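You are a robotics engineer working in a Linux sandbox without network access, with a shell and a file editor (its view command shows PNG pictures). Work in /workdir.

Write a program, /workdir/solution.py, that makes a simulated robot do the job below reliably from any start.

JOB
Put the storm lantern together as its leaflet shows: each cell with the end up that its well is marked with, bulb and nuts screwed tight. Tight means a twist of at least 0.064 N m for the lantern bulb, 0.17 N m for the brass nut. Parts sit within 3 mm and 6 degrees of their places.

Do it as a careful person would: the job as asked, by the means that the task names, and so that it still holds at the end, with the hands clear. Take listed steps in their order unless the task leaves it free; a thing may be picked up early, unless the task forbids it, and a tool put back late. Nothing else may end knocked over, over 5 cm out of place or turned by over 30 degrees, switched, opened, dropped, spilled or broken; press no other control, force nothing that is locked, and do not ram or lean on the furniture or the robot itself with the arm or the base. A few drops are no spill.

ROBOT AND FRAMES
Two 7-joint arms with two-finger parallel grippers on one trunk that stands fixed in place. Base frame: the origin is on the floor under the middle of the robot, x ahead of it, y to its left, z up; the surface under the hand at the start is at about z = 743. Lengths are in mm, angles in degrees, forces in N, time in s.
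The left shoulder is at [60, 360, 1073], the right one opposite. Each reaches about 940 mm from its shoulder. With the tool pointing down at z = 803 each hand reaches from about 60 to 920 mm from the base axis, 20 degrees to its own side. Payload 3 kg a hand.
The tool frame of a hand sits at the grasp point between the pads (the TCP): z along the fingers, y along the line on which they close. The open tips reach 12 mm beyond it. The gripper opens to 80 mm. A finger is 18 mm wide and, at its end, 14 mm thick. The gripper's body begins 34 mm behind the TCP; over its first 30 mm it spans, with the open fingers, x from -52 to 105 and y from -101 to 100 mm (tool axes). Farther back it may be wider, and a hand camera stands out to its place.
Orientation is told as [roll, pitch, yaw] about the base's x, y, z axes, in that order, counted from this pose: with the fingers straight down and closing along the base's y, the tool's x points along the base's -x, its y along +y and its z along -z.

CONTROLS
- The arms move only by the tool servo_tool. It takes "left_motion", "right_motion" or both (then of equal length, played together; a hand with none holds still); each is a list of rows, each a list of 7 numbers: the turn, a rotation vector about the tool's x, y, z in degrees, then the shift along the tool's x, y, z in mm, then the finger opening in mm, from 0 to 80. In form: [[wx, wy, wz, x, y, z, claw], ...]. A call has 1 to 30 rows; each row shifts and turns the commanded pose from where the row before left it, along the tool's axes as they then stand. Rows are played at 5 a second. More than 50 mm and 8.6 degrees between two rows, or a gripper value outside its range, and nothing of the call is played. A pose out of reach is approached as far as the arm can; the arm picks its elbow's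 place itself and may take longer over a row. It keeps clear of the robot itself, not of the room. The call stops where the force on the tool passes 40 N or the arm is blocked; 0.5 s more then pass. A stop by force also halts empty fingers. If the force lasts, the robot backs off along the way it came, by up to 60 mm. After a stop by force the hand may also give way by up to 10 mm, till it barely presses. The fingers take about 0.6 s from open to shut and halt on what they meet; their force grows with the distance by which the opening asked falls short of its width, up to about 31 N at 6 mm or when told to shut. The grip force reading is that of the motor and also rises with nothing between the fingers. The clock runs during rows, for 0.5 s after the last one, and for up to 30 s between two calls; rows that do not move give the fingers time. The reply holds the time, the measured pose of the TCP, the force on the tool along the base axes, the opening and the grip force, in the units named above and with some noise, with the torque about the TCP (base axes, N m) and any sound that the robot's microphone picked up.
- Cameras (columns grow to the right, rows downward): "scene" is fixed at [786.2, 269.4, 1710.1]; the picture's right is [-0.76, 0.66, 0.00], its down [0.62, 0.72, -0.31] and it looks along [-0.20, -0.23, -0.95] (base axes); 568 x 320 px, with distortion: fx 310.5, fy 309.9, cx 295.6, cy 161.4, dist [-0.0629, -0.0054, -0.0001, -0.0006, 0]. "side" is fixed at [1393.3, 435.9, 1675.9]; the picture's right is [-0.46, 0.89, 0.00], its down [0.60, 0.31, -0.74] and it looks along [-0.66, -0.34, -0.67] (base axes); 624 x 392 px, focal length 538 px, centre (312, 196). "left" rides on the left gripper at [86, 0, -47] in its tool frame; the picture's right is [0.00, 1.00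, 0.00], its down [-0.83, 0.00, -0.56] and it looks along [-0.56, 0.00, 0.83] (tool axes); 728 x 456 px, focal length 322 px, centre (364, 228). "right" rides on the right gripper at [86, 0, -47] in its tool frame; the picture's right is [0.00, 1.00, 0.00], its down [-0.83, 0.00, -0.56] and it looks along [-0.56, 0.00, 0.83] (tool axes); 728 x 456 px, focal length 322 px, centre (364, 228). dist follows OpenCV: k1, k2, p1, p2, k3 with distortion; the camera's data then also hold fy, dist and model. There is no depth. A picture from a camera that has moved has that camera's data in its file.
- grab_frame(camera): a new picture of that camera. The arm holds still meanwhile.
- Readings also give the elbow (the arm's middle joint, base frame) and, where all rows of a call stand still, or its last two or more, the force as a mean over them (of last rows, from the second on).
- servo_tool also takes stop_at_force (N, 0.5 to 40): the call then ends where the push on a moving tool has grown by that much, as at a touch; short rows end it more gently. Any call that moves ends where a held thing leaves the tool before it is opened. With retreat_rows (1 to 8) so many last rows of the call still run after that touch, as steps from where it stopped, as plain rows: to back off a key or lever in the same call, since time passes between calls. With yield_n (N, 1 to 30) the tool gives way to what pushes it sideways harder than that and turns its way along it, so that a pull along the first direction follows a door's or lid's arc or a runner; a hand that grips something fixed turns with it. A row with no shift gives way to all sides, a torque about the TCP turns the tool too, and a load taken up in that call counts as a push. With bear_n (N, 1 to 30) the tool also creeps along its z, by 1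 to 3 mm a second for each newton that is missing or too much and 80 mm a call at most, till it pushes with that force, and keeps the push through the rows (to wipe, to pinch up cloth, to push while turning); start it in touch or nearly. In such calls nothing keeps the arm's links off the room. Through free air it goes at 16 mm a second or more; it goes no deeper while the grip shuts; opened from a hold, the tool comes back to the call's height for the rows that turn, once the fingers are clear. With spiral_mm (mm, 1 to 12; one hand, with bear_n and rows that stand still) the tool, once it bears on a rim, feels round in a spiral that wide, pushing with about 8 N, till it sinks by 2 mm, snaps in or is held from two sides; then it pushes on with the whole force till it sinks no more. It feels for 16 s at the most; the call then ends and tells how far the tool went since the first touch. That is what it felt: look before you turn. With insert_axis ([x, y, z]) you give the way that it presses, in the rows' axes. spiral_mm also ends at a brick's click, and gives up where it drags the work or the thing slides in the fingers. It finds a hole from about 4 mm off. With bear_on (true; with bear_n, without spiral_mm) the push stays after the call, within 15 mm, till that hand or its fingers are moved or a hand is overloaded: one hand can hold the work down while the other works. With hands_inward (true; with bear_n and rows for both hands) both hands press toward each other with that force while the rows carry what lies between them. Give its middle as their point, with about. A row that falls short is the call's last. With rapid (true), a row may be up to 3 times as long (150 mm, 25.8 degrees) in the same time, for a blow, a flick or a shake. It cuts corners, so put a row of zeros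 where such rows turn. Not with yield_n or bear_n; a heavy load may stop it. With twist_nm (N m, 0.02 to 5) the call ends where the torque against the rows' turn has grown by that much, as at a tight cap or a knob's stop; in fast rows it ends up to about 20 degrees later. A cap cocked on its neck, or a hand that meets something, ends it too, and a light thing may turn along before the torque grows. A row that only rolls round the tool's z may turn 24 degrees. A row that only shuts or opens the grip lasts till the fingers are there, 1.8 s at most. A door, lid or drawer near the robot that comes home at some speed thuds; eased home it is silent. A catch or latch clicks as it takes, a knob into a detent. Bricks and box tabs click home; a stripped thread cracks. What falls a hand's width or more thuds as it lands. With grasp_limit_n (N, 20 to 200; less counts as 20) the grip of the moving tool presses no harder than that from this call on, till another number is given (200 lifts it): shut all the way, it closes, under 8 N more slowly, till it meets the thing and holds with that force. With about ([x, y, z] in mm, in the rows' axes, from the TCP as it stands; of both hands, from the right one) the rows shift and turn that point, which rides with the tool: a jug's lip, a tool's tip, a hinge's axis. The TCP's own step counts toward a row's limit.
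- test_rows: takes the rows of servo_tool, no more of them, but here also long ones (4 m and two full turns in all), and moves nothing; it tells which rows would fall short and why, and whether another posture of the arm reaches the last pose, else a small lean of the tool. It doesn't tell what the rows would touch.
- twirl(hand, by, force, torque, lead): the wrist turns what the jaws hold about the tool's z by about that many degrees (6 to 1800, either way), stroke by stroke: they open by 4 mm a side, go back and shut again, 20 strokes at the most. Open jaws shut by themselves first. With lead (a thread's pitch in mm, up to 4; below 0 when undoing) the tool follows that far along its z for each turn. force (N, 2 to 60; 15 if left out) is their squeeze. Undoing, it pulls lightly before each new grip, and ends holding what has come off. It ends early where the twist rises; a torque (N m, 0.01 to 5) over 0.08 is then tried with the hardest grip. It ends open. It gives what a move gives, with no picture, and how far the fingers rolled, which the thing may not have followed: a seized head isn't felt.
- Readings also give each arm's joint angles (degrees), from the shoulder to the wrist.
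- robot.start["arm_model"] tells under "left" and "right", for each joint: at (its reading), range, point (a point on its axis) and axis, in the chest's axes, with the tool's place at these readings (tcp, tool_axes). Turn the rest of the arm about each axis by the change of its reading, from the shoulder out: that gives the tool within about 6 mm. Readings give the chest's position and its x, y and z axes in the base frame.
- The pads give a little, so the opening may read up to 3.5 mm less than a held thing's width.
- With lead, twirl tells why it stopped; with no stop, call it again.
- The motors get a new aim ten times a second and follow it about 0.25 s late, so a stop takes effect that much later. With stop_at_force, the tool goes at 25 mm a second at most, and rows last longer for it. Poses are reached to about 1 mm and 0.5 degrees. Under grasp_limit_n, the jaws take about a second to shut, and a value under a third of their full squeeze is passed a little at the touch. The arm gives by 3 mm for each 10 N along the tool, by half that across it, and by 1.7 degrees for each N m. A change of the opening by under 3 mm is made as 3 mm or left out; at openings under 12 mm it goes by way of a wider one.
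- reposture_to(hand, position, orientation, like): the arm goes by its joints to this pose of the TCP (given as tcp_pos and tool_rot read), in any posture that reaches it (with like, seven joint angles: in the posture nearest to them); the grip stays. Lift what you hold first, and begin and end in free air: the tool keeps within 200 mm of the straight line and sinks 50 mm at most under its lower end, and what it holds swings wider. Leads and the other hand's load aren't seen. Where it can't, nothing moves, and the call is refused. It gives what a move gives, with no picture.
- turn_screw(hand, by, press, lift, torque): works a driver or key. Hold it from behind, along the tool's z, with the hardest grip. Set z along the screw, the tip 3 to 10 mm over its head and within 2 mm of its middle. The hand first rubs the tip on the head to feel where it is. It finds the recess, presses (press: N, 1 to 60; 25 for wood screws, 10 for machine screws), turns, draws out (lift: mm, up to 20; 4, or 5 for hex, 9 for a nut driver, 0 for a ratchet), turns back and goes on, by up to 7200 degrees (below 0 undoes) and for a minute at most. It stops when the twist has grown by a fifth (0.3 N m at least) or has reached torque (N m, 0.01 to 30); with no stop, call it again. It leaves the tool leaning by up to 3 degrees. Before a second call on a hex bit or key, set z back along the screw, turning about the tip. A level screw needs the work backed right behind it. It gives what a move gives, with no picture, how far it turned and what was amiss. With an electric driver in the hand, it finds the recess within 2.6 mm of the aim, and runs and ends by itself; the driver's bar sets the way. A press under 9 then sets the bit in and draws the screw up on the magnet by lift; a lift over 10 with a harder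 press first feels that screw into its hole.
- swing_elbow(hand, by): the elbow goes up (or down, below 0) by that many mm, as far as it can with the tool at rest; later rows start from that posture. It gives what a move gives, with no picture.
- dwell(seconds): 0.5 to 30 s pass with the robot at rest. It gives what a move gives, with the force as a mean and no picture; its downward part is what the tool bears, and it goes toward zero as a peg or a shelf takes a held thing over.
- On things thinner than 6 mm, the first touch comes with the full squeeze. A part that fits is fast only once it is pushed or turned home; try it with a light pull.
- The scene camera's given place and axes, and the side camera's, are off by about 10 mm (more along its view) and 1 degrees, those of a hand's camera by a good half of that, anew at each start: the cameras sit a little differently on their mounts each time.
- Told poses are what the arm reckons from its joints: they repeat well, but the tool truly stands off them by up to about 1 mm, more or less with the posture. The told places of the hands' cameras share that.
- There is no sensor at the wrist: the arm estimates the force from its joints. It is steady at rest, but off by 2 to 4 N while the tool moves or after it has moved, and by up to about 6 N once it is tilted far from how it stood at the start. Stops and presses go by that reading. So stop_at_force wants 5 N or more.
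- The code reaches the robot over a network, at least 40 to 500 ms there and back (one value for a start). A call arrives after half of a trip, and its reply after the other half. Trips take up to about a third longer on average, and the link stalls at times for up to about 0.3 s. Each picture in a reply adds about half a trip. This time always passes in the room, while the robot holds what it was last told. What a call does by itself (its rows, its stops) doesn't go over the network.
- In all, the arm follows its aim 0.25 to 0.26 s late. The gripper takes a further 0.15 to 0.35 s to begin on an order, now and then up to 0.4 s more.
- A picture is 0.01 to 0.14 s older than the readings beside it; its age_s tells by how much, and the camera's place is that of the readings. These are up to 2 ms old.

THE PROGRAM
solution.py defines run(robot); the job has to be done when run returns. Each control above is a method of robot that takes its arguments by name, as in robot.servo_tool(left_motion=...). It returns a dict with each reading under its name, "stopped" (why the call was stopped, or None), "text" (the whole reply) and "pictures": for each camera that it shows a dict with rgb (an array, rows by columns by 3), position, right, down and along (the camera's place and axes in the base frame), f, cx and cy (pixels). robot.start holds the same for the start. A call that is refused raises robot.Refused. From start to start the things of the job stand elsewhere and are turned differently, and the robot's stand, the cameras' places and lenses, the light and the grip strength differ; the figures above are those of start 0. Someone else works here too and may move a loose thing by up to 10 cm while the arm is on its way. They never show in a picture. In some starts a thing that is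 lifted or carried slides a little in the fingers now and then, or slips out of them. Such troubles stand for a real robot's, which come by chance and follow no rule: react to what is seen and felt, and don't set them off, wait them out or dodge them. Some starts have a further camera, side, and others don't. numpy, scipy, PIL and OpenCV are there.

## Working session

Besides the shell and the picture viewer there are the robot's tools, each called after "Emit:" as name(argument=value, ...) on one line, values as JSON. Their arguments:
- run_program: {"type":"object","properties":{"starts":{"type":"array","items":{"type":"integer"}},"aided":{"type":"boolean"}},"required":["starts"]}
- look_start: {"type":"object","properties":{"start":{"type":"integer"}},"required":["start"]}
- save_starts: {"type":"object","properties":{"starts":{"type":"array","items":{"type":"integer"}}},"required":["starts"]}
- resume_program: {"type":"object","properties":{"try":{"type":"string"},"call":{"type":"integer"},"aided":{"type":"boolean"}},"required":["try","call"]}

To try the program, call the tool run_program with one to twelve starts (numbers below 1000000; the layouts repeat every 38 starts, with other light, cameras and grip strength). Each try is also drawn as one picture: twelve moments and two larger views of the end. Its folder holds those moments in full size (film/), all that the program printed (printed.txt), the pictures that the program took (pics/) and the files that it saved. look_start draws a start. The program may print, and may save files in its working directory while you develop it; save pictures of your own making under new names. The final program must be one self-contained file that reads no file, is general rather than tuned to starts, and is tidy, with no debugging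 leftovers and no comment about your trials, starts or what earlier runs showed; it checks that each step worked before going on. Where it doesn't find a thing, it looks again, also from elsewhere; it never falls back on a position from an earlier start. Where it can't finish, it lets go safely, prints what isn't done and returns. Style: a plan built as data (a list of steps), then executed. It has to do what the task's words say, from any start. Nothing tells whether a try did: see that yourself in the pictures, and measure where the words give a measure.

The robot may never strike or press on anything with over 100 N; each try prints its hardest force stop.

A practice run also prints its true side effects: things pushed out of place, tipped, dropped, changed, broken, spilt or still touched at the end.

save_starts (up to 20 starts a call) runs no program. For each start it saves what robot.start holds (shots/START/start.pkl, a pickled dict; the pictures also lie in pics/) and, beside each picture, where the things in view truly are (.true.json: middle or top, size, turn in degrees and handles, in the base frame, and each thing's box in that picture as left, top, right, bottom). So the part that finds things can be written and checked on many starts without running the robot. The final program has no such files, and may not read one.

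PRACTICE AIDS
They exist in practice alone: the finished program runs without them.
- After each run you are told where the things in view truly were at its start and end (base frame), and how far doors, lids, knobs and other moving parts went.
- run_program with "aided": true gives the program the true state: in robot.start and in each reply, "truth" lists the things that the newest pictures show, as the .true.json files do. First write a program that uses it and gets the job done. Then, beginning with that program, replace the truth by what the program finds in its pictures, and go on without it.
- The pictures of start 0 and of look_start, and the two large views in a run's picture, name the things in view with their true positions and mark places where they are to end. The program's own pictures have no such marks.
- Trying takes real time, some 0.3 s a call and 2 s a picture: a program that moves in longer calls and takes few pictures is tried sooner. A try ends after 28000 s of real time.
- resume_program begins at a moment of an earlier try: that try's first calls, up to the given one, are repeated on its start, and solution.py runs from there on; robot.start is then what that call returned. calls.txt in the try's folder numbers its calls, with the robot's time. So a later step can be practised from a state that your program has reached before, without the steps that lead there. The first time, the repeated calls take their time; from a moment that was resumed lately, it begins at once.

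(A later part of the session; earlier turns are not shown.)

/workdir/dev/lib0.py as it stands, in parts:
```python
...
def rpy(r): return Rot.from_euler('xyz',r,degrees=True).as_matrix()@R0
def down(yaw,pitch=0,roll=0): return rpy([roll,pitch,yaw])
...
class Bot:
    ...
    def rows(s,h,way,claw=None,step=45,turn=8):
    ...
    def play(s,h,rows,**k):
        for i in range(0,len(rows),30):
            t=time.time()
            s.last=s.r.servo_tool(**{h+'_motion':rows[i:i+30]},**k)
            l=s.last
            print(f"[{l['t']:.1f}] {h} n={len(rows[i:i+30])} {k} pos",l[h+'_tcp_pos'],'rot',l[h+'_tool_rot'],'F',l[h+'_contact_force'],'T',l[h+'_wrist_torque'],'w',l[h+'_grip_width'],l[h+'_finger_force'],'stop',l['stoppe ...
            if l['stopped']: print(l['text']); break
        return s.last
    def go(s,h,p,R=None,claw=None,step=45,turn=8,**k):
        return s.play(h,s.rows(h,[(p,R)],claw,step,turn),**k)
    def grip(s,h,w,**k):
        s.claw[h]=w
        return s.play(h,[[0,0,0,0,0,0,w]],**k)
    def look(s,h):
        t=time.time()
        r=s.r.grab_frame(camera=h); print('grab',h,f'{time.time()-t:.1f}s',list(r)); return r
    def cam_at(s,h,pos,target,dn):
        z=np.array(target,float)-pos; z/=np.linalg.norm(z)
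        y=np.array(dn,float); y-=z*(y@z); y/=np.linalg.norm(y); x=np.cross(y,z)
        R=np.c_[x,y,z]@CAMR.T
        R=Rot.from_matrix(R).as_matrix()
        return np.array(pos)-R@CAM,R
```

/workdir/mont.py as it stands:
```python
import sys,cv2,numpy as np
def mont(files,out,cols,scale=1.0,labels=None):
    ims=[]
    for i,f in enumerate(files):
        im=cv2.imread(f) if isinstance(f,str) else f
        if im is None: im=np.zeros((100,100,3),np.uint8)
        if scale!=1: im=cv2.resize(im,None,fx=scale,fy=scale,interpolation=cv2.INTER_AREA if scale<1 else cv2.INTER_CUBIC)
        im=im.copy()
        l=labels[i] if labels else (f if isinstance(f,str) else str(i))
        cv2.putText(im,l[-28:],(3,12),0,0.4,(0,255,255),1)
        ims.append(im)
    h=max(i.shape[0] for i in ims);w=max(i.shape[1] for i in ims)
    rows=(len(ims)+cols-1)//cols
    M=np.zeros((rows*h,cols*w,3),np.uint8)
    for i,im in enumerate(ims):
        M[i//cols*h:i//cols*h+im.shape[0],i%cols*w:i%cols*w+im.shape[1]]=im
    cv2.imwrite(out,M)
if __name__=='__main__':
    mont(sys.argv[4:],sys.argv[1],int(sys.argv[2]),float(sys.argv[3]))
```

Emit:
run_program(starts=[0])

```text
start 0: the program ran to its end; ended at 99 s after 64 calls; force stops 2, the hardest at 203 N; side effects: none; picture: runs/004_start0/film.png
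truly, at the start (base frame, mm): lantern base middle [562.0, -34.0, 829.0], turned -73.0 degrees; lantern cell middle [792.0, 155.0, 774.0], turned 101.0 degrees; lantern cell middle [731.0, 157.0, 774.0], turned 51.0 degrees; lantern cell middle [765.0, 93.0, 774.0], turned -156.0 degrees; lantern cell middle [745.0, -35.0, 774.0], turned 150.0 degrees; battery lid middle [733.0, -149.0, 765.0], turned -17.0 degrees; reflector cone middle [631.0, 104.0, 751.0], turned -74.0 degrees; lantern globe middle [339.0, 145.0, 781.0], turned 129.0 degrees; lantern hood middle [355.0, -87.0, 770.0], turned 63.0 degrees; lantern bulb middle [442.0, 67.0, 758.0], turned 10.0 degrees; brass nut middle [423.0, 129.0, 751.0], turned 75.0 degrees; brass nut middle [352.0, 65.0, 751.0], turned -94.0 degrees; storm lantern leaflet middle [525.0, -369.0, 873.0], turned 170.0 degrees; spinner crank middle [700.0, -564.0, 1028.0], turned to 0.0 degrees (shut 0.0, open 360.0)
truly, at the end (base frame, mm): lantern base middle [564.0, -29.0, 829.0], turned -77.0 degrees; lantern cell middle [792.0, 155.0, 774.0], turned 101.0 degrees; lantern cell middle [731.0, 157.0, 774.0], turned 51.0 degrees; lantern cell middle [765.0, 93.0, 774.0], turned -156.0 degrees; lantern cell middle [745.0, -35.0, 774.0], turned 150.0 degrees; battery lid middle [733.0, -149.0, 765.0], turned -17.0 degrees; reflector cone middle [631.0, 104.0, 751.0], turned -74.0 degrees; lantern globe middle [339.0, 145.0, 781.0], turned 129.0 degrees; lantern hood middle [355.0, -87.0, 770.0], turned 63.0 degrees; lantern bulb middle [442.0, 67.0, 758.0], turned 10.0 degrees; brass nut middle [423.0, 129.0, 751.0], turned 75.0 degrees; brass nut middle [352.0, 65.0, 751.0], turned -94.0 degrees; storm lantern leaflet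 middle [525.0, -369.0, 873.0], turned 170.0 degrees; large tier middle [907.0, 97.0, 756.0], turned 180.0 degrees; largest tier middle [915.0, -123.0, 756.0], turned 180.0 degrees; spinner crank middle [700.0, -564.0, 1028.0], turned to 0.0 degrees (shut 0.0, open 360.0)
truly, parts that move: spinner crank turns from 0 (shut) to 360 (open) degrees: 0 at the start, 0 to 0 on the way, 0 at the end
9.9 0.1 stop None pics [] q [8.8, 13.9, 18.2, 136.9, 12.8, 61.3, 18.6] 3.4s
[76.8] left n=1 {} pos [383.8, 145.0, 853.0] rot [0.1, 33.8, -0.3] F [0.9, -0.8, 0.1] T [0.13, 0.18, -0.11] w 79.9 0.1 stop None pics [] q [9.1, 13.6, 18.2, 137.0, 12.2, 61.1, 18.8] 1.0s
grab left 0.8s ['stopped', 'text', 'taken', 'pictures']
[81.3] left n=18 {} pos [336.6, 165.0, 863.1] rot [-0.1, -10.8, -79.7] F [0.1, -2.2, 0.9] T [0.21, 0.02, -0.15] w 79.9 0.0 stop None pics [] q [33.8, -9.0, 5.8, 169.8, 36.3, 13.5, -75.2] 3.4s
[82.1] left n=1 {} pos [335.2, 164.0, 862.8] rot [-0.1, -10.8, -80.2] F [0.5, 0.1, 1.4] T [-0.04, 0.11, -0.1] w 79.9 0.0 stop None pics [] q [34.0, -9.0, 5.8, 169.8, 36.5, 13.5, -75.5] 1.0s
grab left 0.8s ['stopped', 'text', 'taken', 'pictures']
[86.2] left n=19 {} pos [717.0, 129.9, 978.9] rot [-5.4, 26.2, -17.6] F [-0.1, -0.2, 1.5] T [0.08, -0.05, -0.09] w 79.9 0.0 stop None pics [] q [15.8, 64.4, 5.4, 28.0, 1.3, 113.7, 3.2] 3.3s
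[87.0] left n=4 {} pos [717.0, 129.8, 978.8] rot [-5.4, 26.2, -17.2] F [0.2, 0.3, 1.9] T [0.08, -0.07, -0.08] w 79.9 0.1 stop None pics [] q [15.7, 63.9, 5.5, 28.9, 1.5, 113.3, 3.7] 0.7s
grab left 1.1s ['stopped', 'text', 'taken', 'pictures']
[90.5] left n=12 {} pos [758.1, 130.0, 856.2] rot [-0.2, -11.0, -60.3] F [0.4, 0.0, 1.3] T [-0.04, 0.13, -0.11] w 79.9 0.1 stop None pics [] q [7.9, 44.6, 11.2, 87.9, 0.0, 40.3, -44.9] 2.5s
[91.4] left n=1 {} pos [758.7, 131.7, 855.5] rot [0.3, -10.8, -59.8] F [-0.2, -1.7, 0.7] T [0.18, 0.0, -0.09] w 79.9 0.1 stop None pics [] q [8.2, 44.5, 10.7, 88.2, -0.3, 39.9, -44.2] 0.6s
grab left 1.0s ['stopped', 'text', 'taken', 'pictures']
[94.5] left n=11 {} pos [541.9, 29.9, 902.2] rot [-0.3, -20.7, -72.9] F [0.9, -0.7, 1.0] T [0.07, 0.03, -0.12] w 79.9 0.1 stop None pics [] q [7.3, 17.7, 26.4, 130.4, 18.5, 19.0, -58.2] 2.3s
[95.3] left n=1 {} pos [543.0, 29.5, 901.3] rot [-0.3, -20.6, -72.9] F [0.4, -0.9, 1.3] T [0.02, -0.02, -0.11] w 79.9 0.0 stop None pics [] q [7.4, 18.0, 26.3, 130.2, 18.3, 19.0, -58.0] 1.0s
grab left 0.9s ['stopped', 'text', 'taken', 'pictures']
[97.9] left n=8 {} pos [571.3, -10.5, 952.6] rot [0.4, -20.6, -113.4] F [2.0, -2.1, 1.4] T [0.14, 0.09, -0.29] w 79.9 0.1 stop None pics [] q [3.8, 23.5, 30.3, 110.9, 12.2, 45.8, -90.0] 1.8s
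[98.8] left n=1 {} pos [572.4, -9.2, 952.6] rot [0.2, -21.0, -112.8] F [0.2, -2.1, 0.9] T [0.26, -0.02, -0.2] w 79.9 0.0 stop None pics [] q [3.5, 23.6, 30.4, 110.9, 12.8, 45.7, -90.1] 0.6s
grab left 0.9s ['stopped', 'text', 'taken', 'pictures']
```

```bash
cd /workdir; grep -v "^grab" runs/004_start0/printed.txt | cut -c1-260 | head -90
```

```text
[2.2] right n=7 {} pos [606.7, -33.7, 952.9] rot [-0.2, 34.5, 0.1] F [1.0, 0.4, 0.6] T [0.1, 0.31, 0.15] w 79.9 0.1 stop None pics [] q [20.6, 44.2, 8.1, 69.1, 9.7, 97.8, 26.6] 1.7s
[3.0] right n=1 {} pos [606.4, -33.8, 952.8] rot [0.3, 34.1, -0.2] F [0.7, 0.3, 0.4] T [0.2, 0.09, 0.22] w 79.9 0.1 stop None pics [] q [20.4, 43.6, 8.1, 70.3, 10.1, 96.7, 26.6] 0.7s
[5.2] right n=6 {} pos [533.8, -34.9, 967.0] rot [-0.2, 4.2, 0.2] F [0.1, 1.2, 1.4] T [-0.04, 0.07, 0.07] w 79.9 0.0 stop None pics [] q [26.7, 13.3, 7.5, 116.7, 0.5, 53.7, 33.6] 1.4s
[6.0] right n=1 {} pos [534.8, -33.8, 966.9] rot [0.1, 3.9, -0.3] F [0.8, -0.6, 1.2] T [0.19, 0.06, 0.09] w 79.9 0.1 stop None pics [] q [26.7, 13.3, 7.5, 116.7, 0.7, 53.2, 33.9] 0.8s
[10.1] right n=16 {} pos [580.0, -93.8, 955.4] rot [0.3, -11.0, 107.3] F [1.2, 0.3, 1.4] T [-0.25, 0.15, 0.25] w 79.9 0.0 stop None pics [] q [9.2, 14.3, 16.1, 119.3, 9.7, 46.3, -89.2] 2.9s
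[11.0] right n=1 {} pos [580.9, -93.4, 955.5] rot [0.1, -10.5, 106.8] F [1.9, 0.4, 1.2] T [-0.01, 0.34, 0.37] w 79.9 0.1 stop None pics [] q [9.5, 14.2, 15.9, 119.3, 9.1, 45.9, -88.2] 0.6s
[14.6] right n=20 {} pos [723.6, -134.4, 979.5] rot [9.5, 23.2, 31.7] F [1.5, -0.1, 0.2] T [-0.01, 0.16, -0.04] w 79.9 0.1 stop None pics [] q [17.1, 64.4, 1.3, 27.6, 2.9, 112.6, -11.3] 2.8s
[15.5] right n=4 {} pos [724.6, -135.4, 976.5] rot [9.5, 23.2, 31.2] F [0.3, 0.5, 0.3] T [0.02, 0.16, 0.15] w 79.9 0.1 stop None pics [] q [17.0, 63.7, 1.3, 29.4, 3.1, 111.6, -11.0] 0.7s
[18.0] right n=7 {} pos [735.3, -137.5, 837.6] rot [0.2, 4.5, 72.9] F [0.7, 0.2, 0.5] T [0.1, 0.21, 0.12] w 79.9 0.0 stop None pics [] q [13.5, 46.7, 6.9, 83.2, -10.7, 53.6, -47.9] 1.8s
[18.9] right n=1 {} pos [736.7, -137.3, 838.0] rot [0.1, 4.1, 72.8] F [-0.1, 0.6, 1.2] T [0.09, 0.03, 0.14] w 79.9 0.1 stop None pics [] q [13.3, 46.6, 7.0, 83.4, -10.5, 53.1, -48.0] 0.9s
[22.2] right n=12 {} pos [723.9, -179.1, 840.7] rot [-0.2, -25.8, 73.3] F [-0.7, 1.0, 0.5] T [0.08, 0.1, 0.44] w 79.9 0.1 stop None pics [] q [-6.9, 40.0, 21.5, 103.9, 20.4, 28.0, -81.9] 2.5s
[23.0] right n=1 {} pos [723.0, -179.9, 839.6] rot [-0.2, -25.7, 73.2] F [-1.0, 1.4, 0.1] T [0.09, 0.0, 0.18] w 79.9 0.1 stop None pics [] q [-6.9, 40.0, 21.5, 104.1, 20.4, 27.9, -82.0] 0.7s
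[27.9] right n=20 {} pos [400.4, -86.0, 834.1] rot [-0.2, 34.7, -0.4] F [1.0, 0.2, 1.3] T [0.14, 0.0, 0.12] w 79.9 0.1 stop None pics [] q [14.6, 22.3, 17.7, 127.9, 13.0, 61.2, 23.7] 3.7s
[28.8] right n=1 {} pos [399.4, -86.9, 832.7] rot [-0.1, 33.9, 0.2] F [1.3, 0.7, 1.1] T [-0.04, 0.2, 0.34] w 79.9 0.1 stop None pics [] q [14.7, 21.9, 17.7, 128.7, 12.7, 60.2, 23.5] 0.7s
[32.4] right n=13 {} pos [356.4, -87.5, 847.4] rot [0.1, -0.5, -27.2] F [0.2, 0.3, 2.2] T [-0.14, 0.12, -0.03] w 79.9 0.1 stop None pics [] q [10.0, 3.9, 31.4, 155.9, -7.0, 20.7, 75.1] 2.8s
[33.2] right n=1 {} pos [355.6, -87.0, 846.8] rot [0.0, -1.0, -27.2] F [-0.2, 0.4, 2.2] T [-0.12, 0.04, 0.0] w 79.9 0.1 stop None pics [] q [10.4, 4.0, 31.1, 155.9, -8.5, 20.6, 76.6] 0.7s
[36.4] right n=11 {} pos [326.3, -73.5, 839.8] rot [0.1, -25.7, -27.1] F [-1.6, -0.2, 2.1] T [0.12, 0.09, 0.05] w 79.9 0.1 stop None pics [] q [-47.5, -18.9, 103.2, 158.7, -27.6, 15.6, 110.5] 2.4s
[37.3] right n=1 {} pos [326.3, -72.3, 840.1] rot [0.1, -25.5, -26.9] F [-1.8, 0.0, 2.3] T [0.3, -0.06, 0.04] w 79.9 0.2 stop None pics [] q [-47.1, -19.5, 103.2, 158.8, -25.0, 15.2, 108.4] 1.0s
[39.9] right n=7 {} pos [449.9, -198.7, 1100.4] rot [-0.2, 0.0, 0.1] F [-0.3, 0.6, 0.1] T [0.05, 0.08, 0.12] w 79.9 0.0 stop None pics [] q [5.4, -24.1, 15.5, 138.2, 6.7, 65.3, 16.8] 1.9s
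[43.4] left n=13 {} pos [675.4, 103.6, 789.0] rot [0.2, 34.1, 0.1] F [0.3, -1.1, 2.2] T [0.16, -0.18, -0.13] w 79.9 0.0 stop None pics [] q [14.3, 68.2, 9.8, 50.5, 2.2, 93.9, 20.2] 2.7s
[44.2] left n=1 {} pos [675.8, 103.2, 787.6] rot [-0.4, 34.1, -0.3] F [-2.8, -1.5, 5.2] T [0.16, -0.49, -0.15] w 79.9 0.0 stop None pics [] q [14.2, 68.3, 9.9, 50.4, 2.4, 93.8, 19.9] 1.1s
[48.3] left n=16 {} pos [639.1, 100.3, 806.9] rot [0.0, -5.5, -30.1] F [0.9, 0.0, 2.7] T [0.08, 0.11, -0.09] w 79.9 0.1 stop None pics [] q [13.8, 36.0, 10.1, 111.7, -11.1, 27.8, 1.2] 3.1s
[49.2] left n=1 {} pos [639.8, 98.1, 807.8] rot [0.0, -5.5, -30.1] F [-0.5, 0.5, -0.1] T [-0.04, -0.08, -0.07] w 79.9 0.0 stop None pics [] q [14.0, 36.0, 10.1, 111.4, -11.1, 28.0, 1.4] 0.7s
[53.1] left n=15 {} pos [486.4, 65.6, 855.0] rot [-0.8, 33.5, 0.0] F [-1.4, 0.1, 7.9] T [-0.14, -0.45, -0.21] w 79.9 0.0 stop stopped in row 15 (left hand): the force on the tool passed its limit at 203 N (the readings are from after the stop); the commanded p
t: 53.1
left_tcp_pos: [486.4, 65.6, 855.0]
left_tool_rot: [-0.8, 33.5, 0.0]
left_contact_force: [-1.4, 0.1, 7.9]
left_wrist_torque: [-0.14, -0.45, -0.21]
left_grip_width: 79.9
left_finger_force: 0.0
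left_joint angles: [15.4, 29.9, 14.7, 110.3, 10.1, 70.0, 24.4]
left_elbow: [273.2, 278.8, 1306.9]
right_tcp_pos: [449.6, -198.7, 1100.7]
right_tool_rot: [-0.3, -0.1, 0.0]
right_contact_force: [0.4, -0.3, 0.7]
right_wrist_torque: [0.12, 0.25, -0.07]
right_grip_width: 79.9
right_finger_force: 0.1
right_joint angles: [5.4, -24.1, 15.6, 138.2, 6.6, 65.3, 16.9]
right_elbow: [1.0, -342.9, 1393.9]
left joints allow a turn about the tool's z of: [280.0, -100.0]
chest position: [-0.2, 0.1, 1073.1]
chest axes: [[1.0, 0.0, 0.0002], [0.0, 1.0, 0.0], [-0.0002, 0.0, 1.0]]
stops so far: 1, the hardest at 203 N
stopped in row 15 (left hand): the force on the tool passed its limit at 203 N (the readings are from after the stop); the commanded pose is now the measured one
[54.1] left n=2 {} pos [486.4, 65.0, 850.6] rot [-1.2, 32.4, -0.4] F [-1.5, -1.0, 2.1] T [0.14, -0.18, -0.24] w 79.9 0.0 stop stopped in row 2 (left hand): the force on the tool passed its limit at 40 N (the readings are from after the stop); the commanded pos
t: 54.1
left_tcp_pos: [486.4, 65.0, 850.6]
left_tool_rot: [-1.2, 32.4, -0.4]
left_contact_force: [-1.5, -1.0, 2.1]
left_wrist_torque: [0.14, -0.18, -0.24]
left_grip_width: 79.9
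left_finger_force: 0.0
left_joint angles: [15.6, 29.7, 14.7, 111.2, 10.0, 68.2, 24.1]
left_elbow: [272.1, 279.1, 1307.9]
right_tcp_pos: [449.7, -198.6, 1100.7]
right_tool_rot: [-0.3, -0.1, 0.0]
right_contact_force: [1.0, 0.2, -0.7]
right_wrist_torque: [0.11, 0.19, 0.17]
right_grip_width: 79.9
right_finger_force: 0.1
right_joint angles: [5.4, -24.1, 15.6, 138.2, 6.6, 65.3, 16.9]
right_elbow: [1.0, -342.9, 1393.9]
left joints allow a turn about the tool's z of: [270.0, -100.0]
chest position: [-0.1, 0.1, 1073.1]
chest axes: [[1.0, 0.0, 0.0001], [0.0, 1.0, 0.0], [-0.0001, 0.0, 1.0]]
stops so far: 2, the hardest at 203 N
stopped in row 2 (left hand): the force on the tool passed its limit at 40 N (the readings are from after the stop); the commanded pose is now the measured one
[58.6] left n=18 {} pos [442.9, 60.0, 819.8] rot [-0.6, -5.7, -80.1] F [0.3, 0.2, 2.8] T [-0.09, 0.08, -0.07] w 79.9 0.0 stop None pics [] q [18.3, 18.1, 17.6, 142.1, -3.1, 17.0, -42.3] 3.5s
[59.5] left n=1 {} pos [443.4, 61.7, 819.1] rot [-0.2, -5.5, -79.5] F [-1.2, -0.6, 2.1] T [-0.04, -0.15, -0.09] w 79.9 0.1 stop None pics [] q [19.1, 18.0, 16.7, 142.3, -3.9, 16.7, -41.0] 0.7s
[64.4] left n=20 {} pos [467.5, 128.9, 782.5] rot [-0.2, 34.1, -0.4] F [-0.6, -1.2, 2.5] T [0.13, -0.17, -0.29] w 79.9 0.1 stop None pics [] q [11.5, 33.2, 13.5, 118.5, 7.2, 60.6, 19.3] 3.3s
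[65.2] left n=1 {} pos [468.4, 128.3, 783.2] rot [0.1, 34.1, 0.1] F [-0.4, 0.2, 1.3] T [0.02, -0.09, -0.24] w 79.9 0.0 stop None pics [] q [11.5, 33.2, 13.5, 118.3, 7.3, 60.8, 19.7] 0.6s
[70.4] left n=21 {} pos [423.8, 121.1, 805.2] rot [0.0, -10.7, -80.1] F [0.1, -0.2, 1.8] T [0.07, 0.02, -0.1] w 79.9 0.1 stop None pics [] q [17.5, 15.4, 17.3, 151.7, 27.3, 6.9, -73.1] 3.8s
[71.2] left n=1 {} pos [424.5, 120.8, 805.0] rot [-0.1, -10.7, -80.0] F [0.1, -0.2, 0.9] T [0.05, 0.07, -0.2] w 79.9 0.0 stop None pics [] q [17.6, 15.5, 17.2, 151.5, 27.1, 7.0, -72.8] 1.0s
[75.9] left n=19 {} pos [383.1, 145.0, 852.3] rot [-0.2, 34.4, 0.1] F [0.8, -1.2, 2.9] T [0.15, -0.08, -0.2] w 79.9 0.1 stop None pics [] q [8.8, 13.9, 18.2, 136.9, 12.8, 61.3, 18.6] 3.4s
[76.8] left n=1 {} pos [383.8, 145.0, 853.0] rot [0.1, 33.8, -0.3] F [0.9, -0.8, 0.1] T [0.13, 0.18, -0.11] w 79.9 0.1 stop None pics [] q [9.1, 13.6, 18.2, 137.0, 12.2, 61.1, 18.8] 1.0s
[81.3] left n=18 {} pos [336.6, 165.0, 863.1] rot [-0.1, -10.8, -79.7] F [0.1, -2.2, 0.9] T [0.21, 0.02, -0.15] w 79.9 0.0 stop None pics [] q [33.8, -9.0, 5.8, 169.8, 36.3, 13.5, -75.2] 3.4s
[82.1] left n=1 {} pos [335.2, 164.0, 862.8] rot [-0.1, -10.8, -80.2] F [0.5, 0.1, 1.4] T [-0.04, 0.11, -0.1] w 79.9 0.0 stop None pics [] q [34.0, -9.0, 5.8, 169.8, 36.5, 13.5, -75.5] 1.0s
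[86.2] left n=19 {} pos [717.0, 129.9, 978.9] rot [-5.4, 26.2, -17.6] F [-0.1, -0.2, 1.5] T [0.08, -0.05, -0.09] w 79.9 0.0 stop None pics [] q [15.8, 64.4, 5.4, 28.0, 1.3, 113.7, 3.2] 3.3s
[87.0] left n=4 {} pos [717.0, 129.8, 978.8] rot [-5.4, 26.2, -17.2] F [0.2, 0.3, 1.9] T [0.08, -0.07, -0.08] w 79.9 0.1 stop None pics [] q [15.7, 63.9, 5.5, 28.9, 1.5, 113.3, 3.7] 0.7s
[90.5] left n=12 {} pos [758.1, 130.0, 856.2] rot [-0.2, -11.0, -60.3] F [0.4, 0.0, 1.3] T [-0.04, 0.13, -0.11] w 79.9 0.1 stop None pics [] q [7.9, 44.6, 11.2, 87.9, 0.0, 40.3, -44.9] 2.5s
[91.4] left n=1 {} pos [758.7, 131.7, 855.5] rot [0.3, -10.8, -59.8] F [-0.2, -1.7, 0.7] T [0.18, 0.0, -0.09] w 79.9 0.1 stop None pics [] q [8.2, 44.5, 10.7, 88.2, -0.3, 39.9, -44.2] 0.6s
[94.5] left n=11 {} pos [541.9, 29.9, 902.2] rot [-0.3, -20.7, -72.9] F [0.9, -0.7, 1.0] T [0.07, 0.03, -0.12] w 79.9 0.1 stop None pics [] q [7.3, 17.7, 26.4, 130.4, 18.5, 19.0, -58.2] 2.3s
[95.3] left n=1 {} pos [543.0, 29.5, 901.3] rot [-0.3, -20.6, -72.9] F [0.4, -0.9, 1.3] T [0.02, -0.02, -0.11] w 79.9 0.0 stop None pics [] q [7.4, 18.0, 26.3, 130.2, 18.3, 19.0, -58.0] 1.0s
[97.9] left n=8 {} pos [571.3, -10.5, 952.6] rot [0.4, -20.6, -113.4] F [2.0, -2.1, 1.4] T [0.14, 0.09, -0.29] w 79.9 0.1 stop None pics [] q [3.8, 23.5, 30.3, 110.9, 12.2, 45.8, -90.0] 1.8s
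[98.8] left n=1 {} pos [572.4, -9.2, 952.6] rot [0.2, -21.0, -112.8] F [0.2, -2.1, 0.9] T [0.26, -0.02, -0.2] w 79.9 0.0 stop None pics [] q [3.5, 23.6, 30.4, 110.9, 12.8, 45.7, -90.1] 0.6s
```

```bash
cd /workdir; python3 -c "
import cv2,glob
from mont import mont
fs=sorted(glob.glob('runs/004_start0/pics/*_right.png'))[1:]
mont(fs,'/tmp/a.png',3,0.9)
fs=sorted(glob.glob('runs/004_start0/pics/*_left.png'))[1:]
mont(fs,'/tmp/b.png',3,0.9)
"
```

```text
(no output)
```

View /tmp/a.png

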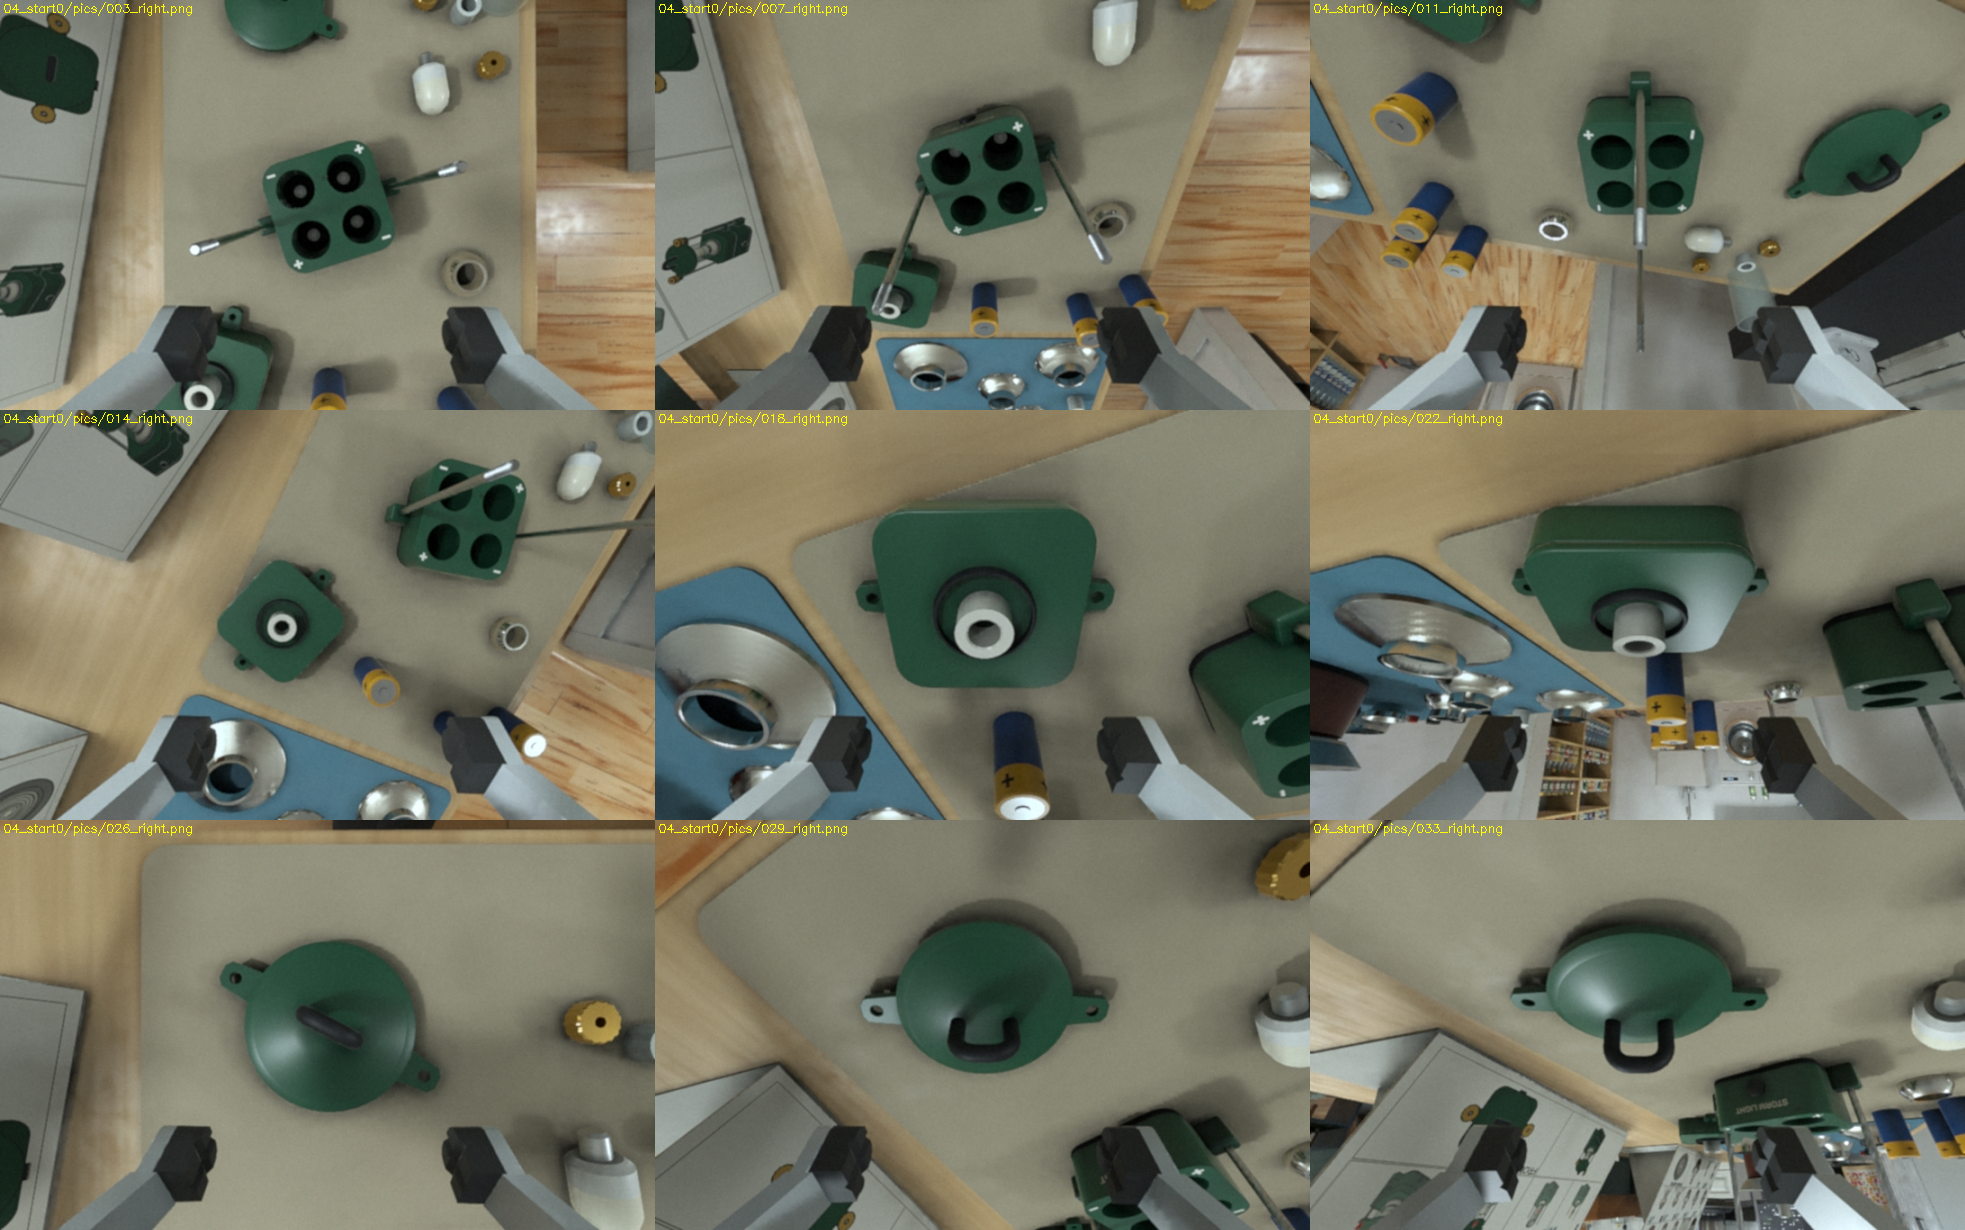

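View /tmp/b.png

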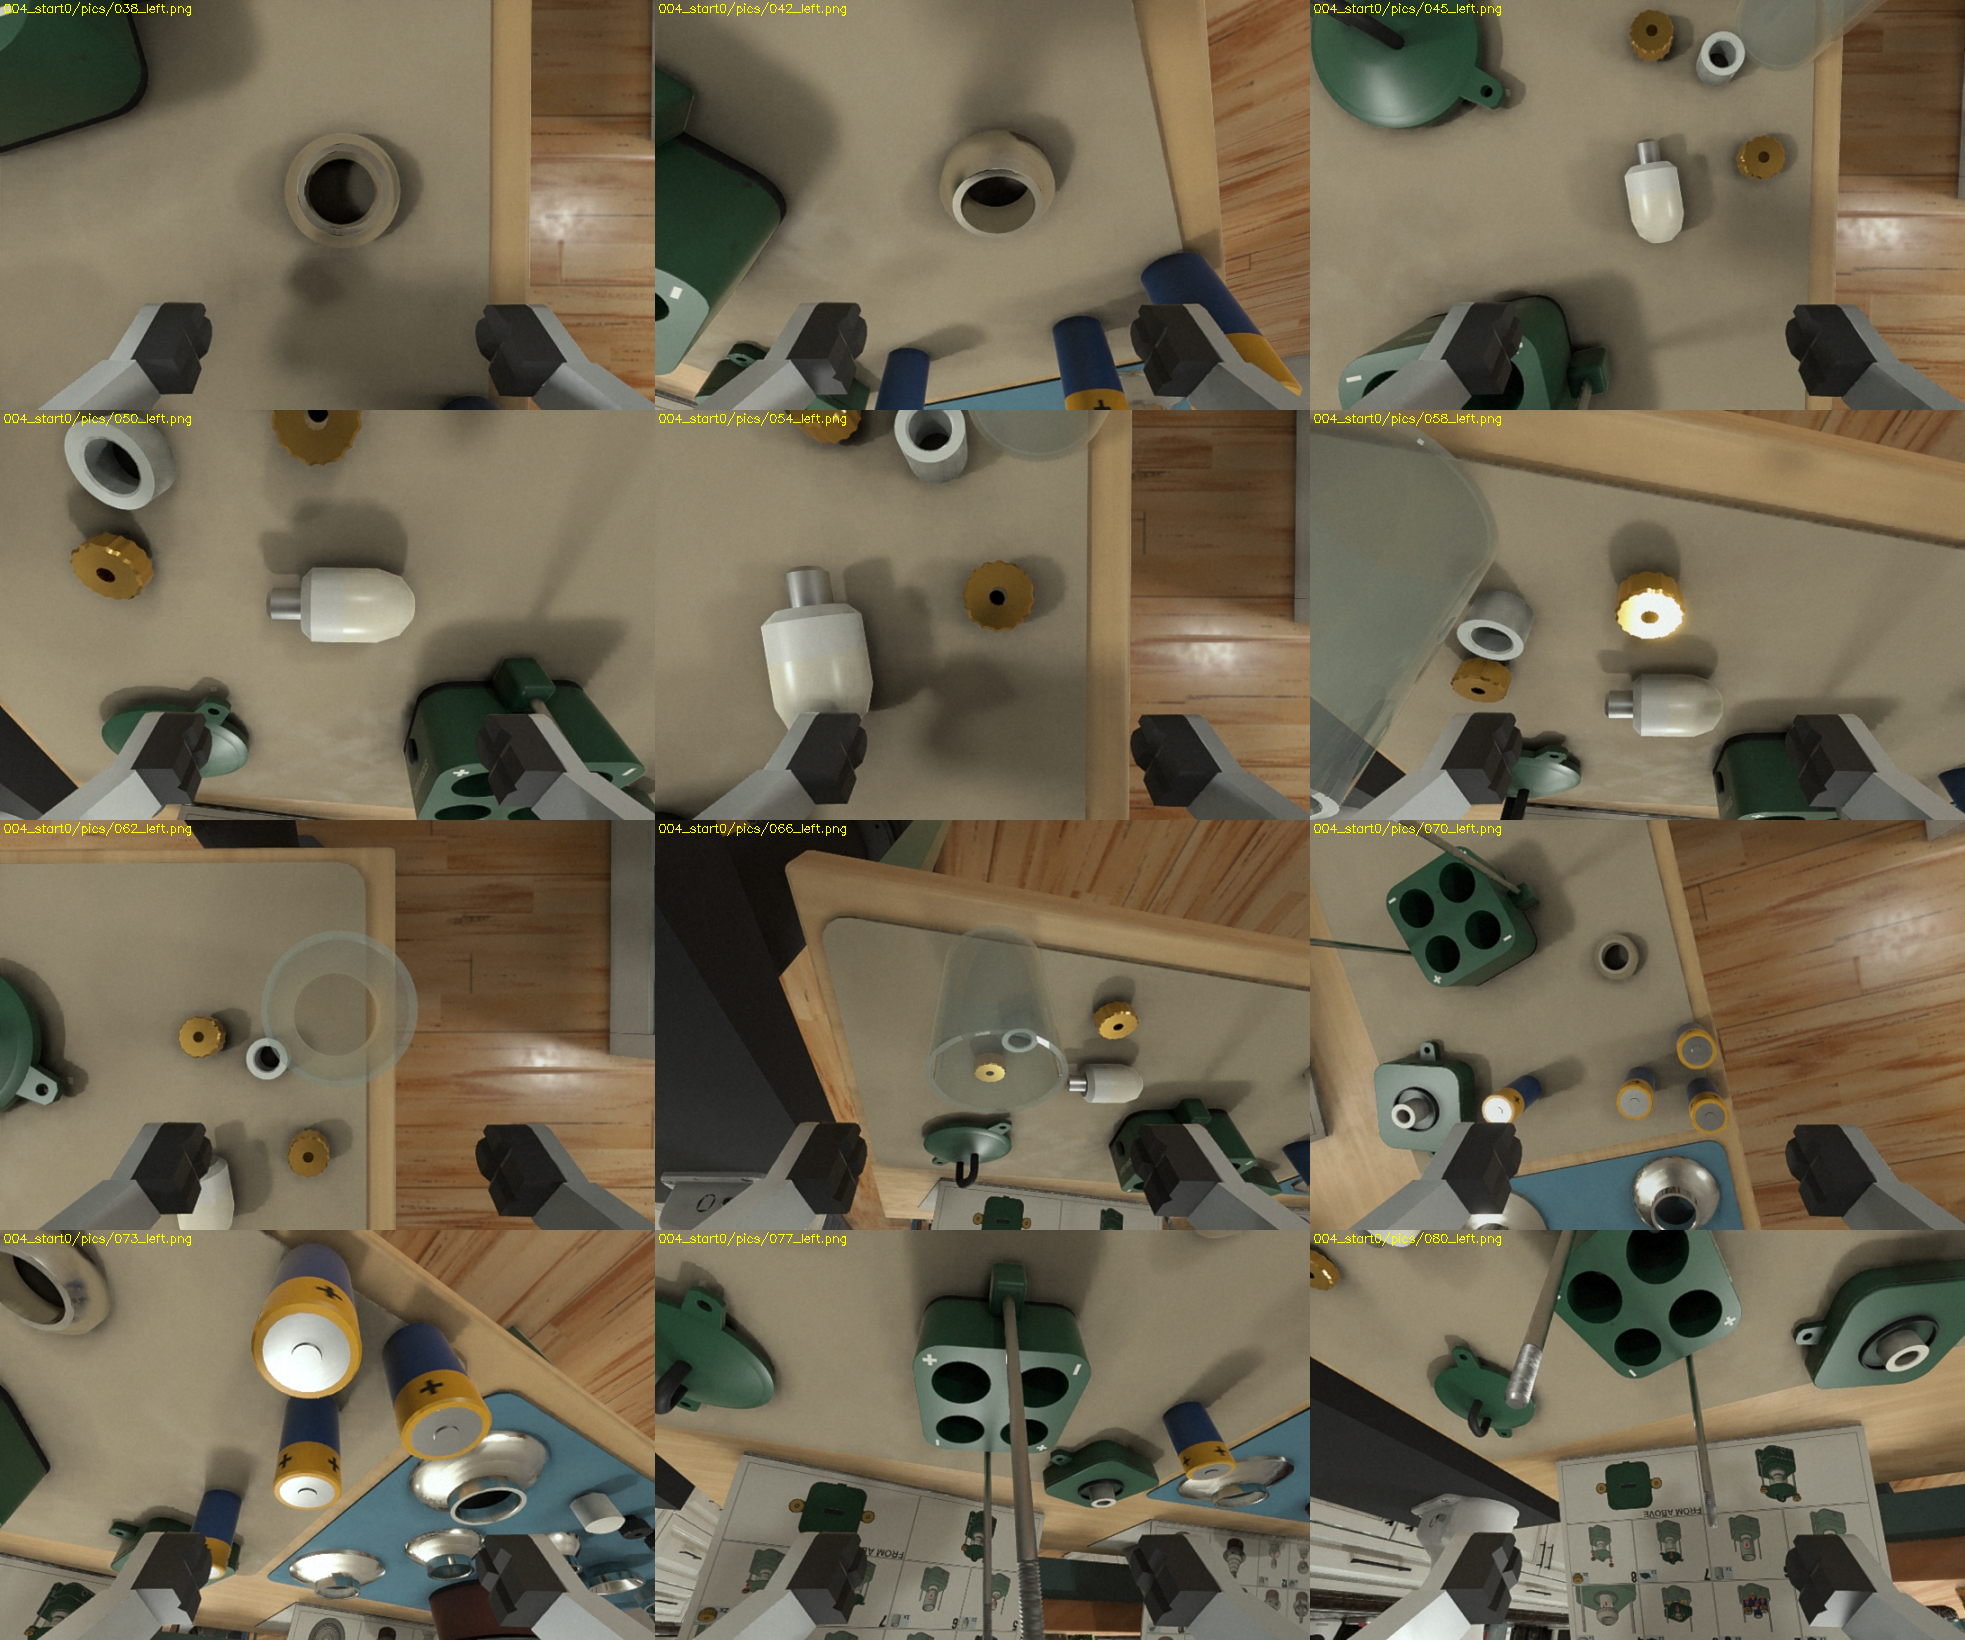

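```bash
cd /workdir; cat > dev/e3.py <<'E'
def run(robot):
    b=Bot(robot)
    # left hand in free air; right camera looks at it
    P=np.array([480,120,1150.])
    h='right'
    def shot(campos,tgt,dn):
        p,R=b.cam_at(h,np.array(campos,float),tgt,dn)
        b.go(h,p,R); b.go(h,p,R); b.look(h)
    b.go('left',P,down(0)); b.go('left',P,down(0))
    shot([480,-170,1210],[480,120,1210],[0,0,1])
    for yaw in (45,90,135,180,-45,-90):
        b.go('left',P,down(yaw)) if yaw!=-45 else b.play('left',b.rows('left',[(P,down(90)),(P,down(0)),(P,down(-45))]))
        b.go('left',P,down(yaw)); b.look(h)
    # pointing at the camera
    R=down(-90,-90+0)
    R=rpy([0,-90,-90])
    b.go('left',[480,60,1210],R); b.go('left',[480,60,1210],R); b.look(h)
    b.grip('left',33); b.look(h); b.look('left')
    b.grip('left',0); b.look(h); b.look('left')
    b.look('scene'); b.look('side')
E
cat dev/lib0.py dev/e3.py > solution.py;  python3 -c "
import sys; sys.path.insert(0,'dev')
from lib0 import *
print(rpy([0,-90,-90]).round(2)); print(Bot.cam_at(None,'r',np.array([480,-170,1210.]),[480,120,1210],[0,0,1]))"
```

```text
[[ 0.  1.  0.]
 [ 0.  0. -1.]
 [-1.  0. -0.]]
(array([ 480.        ,  -82.76190328, 1254.65998747]), array([[-1.11022302e-16, -1.00000000e+00, -2.22044605e-16],
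       [-5.62567091e-01, -1.11022302e-16,  8.26751636e-01],
       [-8.26751636e-01,  2.22044605e-16, -5.62567091e-01]]))
```

Emit:
run_program(starts=[0], aided=true)

```text
start 0: the program ran to its end; ended at 38 s after 34 calls; force stops 0; side effects: none; picture: runs/005_start0/film.png
truly, at the start (base frame, mm): lantern base middle [562.0, -34.0, 829.0], turned -73.0 degrees; lantern cell middle [792.0, 155.0, 774.0], turned 101.0 degrees; lantern cell middle [731.0, 157.0, 774.0], turned 51.0 degrees; lantern cell middle [765.0, 93.0, 774.0], turned -156.0 degrees; lantern cell middle [745.0, -35.0, 774.0], turned 150.0 degrees; battery lid middle [733.0, -149.0, 765.0], turned -17.0 degrees; reflector cone middle [631.0, 104.0, 751.0], turned -74.0 degrees; lantern globe middle [339.0, 145.0, 781.0], turned 129.0 degrees; lantern hood middle [355.0, -87.0, 770.0], turned 63.0 degrees; lantern bulb middle [442.0, 67.0, 758.0], turned 10.0 degrees; brass nut middle [423.0, 129.0, 751.0], turned 75.0 degrees; brass nut middle [352.0, 65.0, 751.0], turned -94.0 degrees; storm lantern leaflet middle [525.0, -369.0, 873.0], turned 170.0 degrees; spinner crank middle [700.0, -564.0, 1028.0], turned to 0.0 degrees (shut 0.0, open 360.0)
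truly, at the end (base frame, mm): lantern base middle [562.0, -34.0, 829.0], turned -73.0 degrees; lantern cell middle [792.0, 155.0, 774.0], turned 101.0 degrees; lantern cell middle [731.0, 157.0, 774.0], turned 51.0 degrees; lantern cell middle [765.0, 93.0, 774.0], turned -156.0 degrees; lantern cell middle [745.0, -35.0, 774.0], turned 150.0 degrees; battery lid middle [733.0, -149.0, 765.0], turned -17.0 degrees; reflector cone middle [631.0, 104.0, 751.0], turned -74.0 degrees; lantern globe middle [339.0, 145.0, 781.0], turned 129.0 degrees; lantern hood middle [355.0, -87.0, 770.0], turned 63.0 degrees; lantern bulb middle [442.0, 67.0, 758.0], turned 10.0 degrees; brass nut middle [423.0, 129.0, 751.0], turned 75.0 degrees; brass nut middle [352.0, 65.0, 751.0], turned -94.0 degrees
truly, parts that move: spinner crank turns from 0 (shut) to 360 (open) degrees: 0 at the start, 0 to 0 on the way, 0 at the end
 79.9 0.0 stop None pics [] q [-90.8, -98.7, 46.1, 113.9, 79.0, 133.3, 118.8] 1.0s
[19.3] left n=5 {} pos [480.3, 121.9, 1150.1] rot [0.0, 0.1, 144.3] F [-0.2, -1.1, 2.1] T [0.03, -0.04, -0.15] w 79.9 0.2 stop None pics [] q [-90.8, -98.6, 46.2, 114.0, 78.9, 133.3, 118.6] 0.7s
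grab right 0.8s ['stopped', 'text', 'taken', 'truth', 'pictures']
[25.2] left n=25 {} pos [480.0, 119.2, 1150.8] rot [-0.3, 0.0, -45.0] F [0.9, -0.9, -0.1] T [0.04, 0.15, -0.15] w 79.9 0.1 stop None pics [] q [-65.4, -62.9, 62.9, 117.0, 53.5, 99.1, -57.1] 4.6s
[26.0] left n=1 {} pos [479.6, 120.9, 1149.7] rot [0.3, 0.0, -44.9] F [-0.4, -1.1, 2.5] T [0.09, 0.03, -0.07] w 79.9 0.1 stop None pics [] q [-65.3, -63.3, 62.9, 117.4, 53.4, 98.7, -57.0] 0.9s
grab right 0.7s ['stopped', 'text', 'taken', 'truth', 'pictures']
[28.1] left n=6 {} pos [480.5, 119.9, 1149.9] rot [-0.2, 0.1, -90.3] F [0.2, 0.6, -0.2] T [-0.15, 0.02, -0.09] w 79.9 0.2 stop None pics [] q [-60.4, -54.5, 64.3, 117.9, 47.1, 92.5, -97.9] 1.5s
[29.0] left n=1 {} pos [479.9, 118.8, 1150.1] rot [-0.1, 0.1, -89.6] F [1.5, 1.2, 0.0] T [-0.18, 0.19, -0.1] w 79.9 0.0 stop None pics [] q [-60.4, -54.7, 64.2, 117.9, 47.3, 92.6, -97.1] 0.6s
grab right 0.8s ['stopped', 'text', 'taken', 'truth', 'pictures']
[32.3] left n=12 {} pos [480.5, 61.3, 1210.3] rot [135.5, -90.0, 134.6] F [0.5, -3.1, 2.1] T [0.1, -0.17, -0.19] w 79.9 0.0 stop None pics [] q [-42.6, -27.0, 50.0, 140.1, 109.7, 97.0, -120.1] 2.4s
[33.1] left n=1 {} pos [479.5, 60.6, 1209.7] rot [152.3, -89.7, 117.8] F [1.7, -2.8, 3.0] T [0.22, -0.18, -0.35] w 79.9 0.1 stop None pics [] q [-42.4, -27.1, 49.9, 140.3, 110.0, 97.1, -120.2] 0.9s
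grab right 0.8s ['stopped', 'text', 'taken', 'truth', 'pictures']
[34.8] left n=1 {} pos [479.9, 60.2, 1209.7] rot [153.5, -89.7, 116.6] F [2.3, -3.1, 1.7] T [0.06, -0.1, -0.38] w 32.9 0.1 stop None pics [] q [-42.4, -27.0, 50.0, 140.2, 110.0, 97.0, -120.2] 1.1s
grab right 0.8s ['stopped', 'text', 'taken', 'truth', 'pictures']
grab left 1.2s ['stopped', 'text', 'taken', 'truth', 'pictures']
[36.6] left n=1 {} pos [479.9, 60.2, 1209.7] rot [153.8, -89.7, 116.3] F [2.3, -2.9, 1.9] T [0.06, -0.11, -0.39] w 0.0 24.2 stop None pics [] q [-42.4, -27.0, 50.0, 140.2, 110.0, 97.0, -120.2] 0.9s
grab right 0.9s ['stopped', 'text', 'taken', 'truth', 'pictures']
grab left 1.0s ['stopped', 'text', 'taken', 'truth', 'pictures']
grab scene 0.8s ['stopped', 'text', 'taken', 'truth', 'pictures']
grab side 0.8s ['stopped', 'text', 'taken', 'truth', 'pictures']
```

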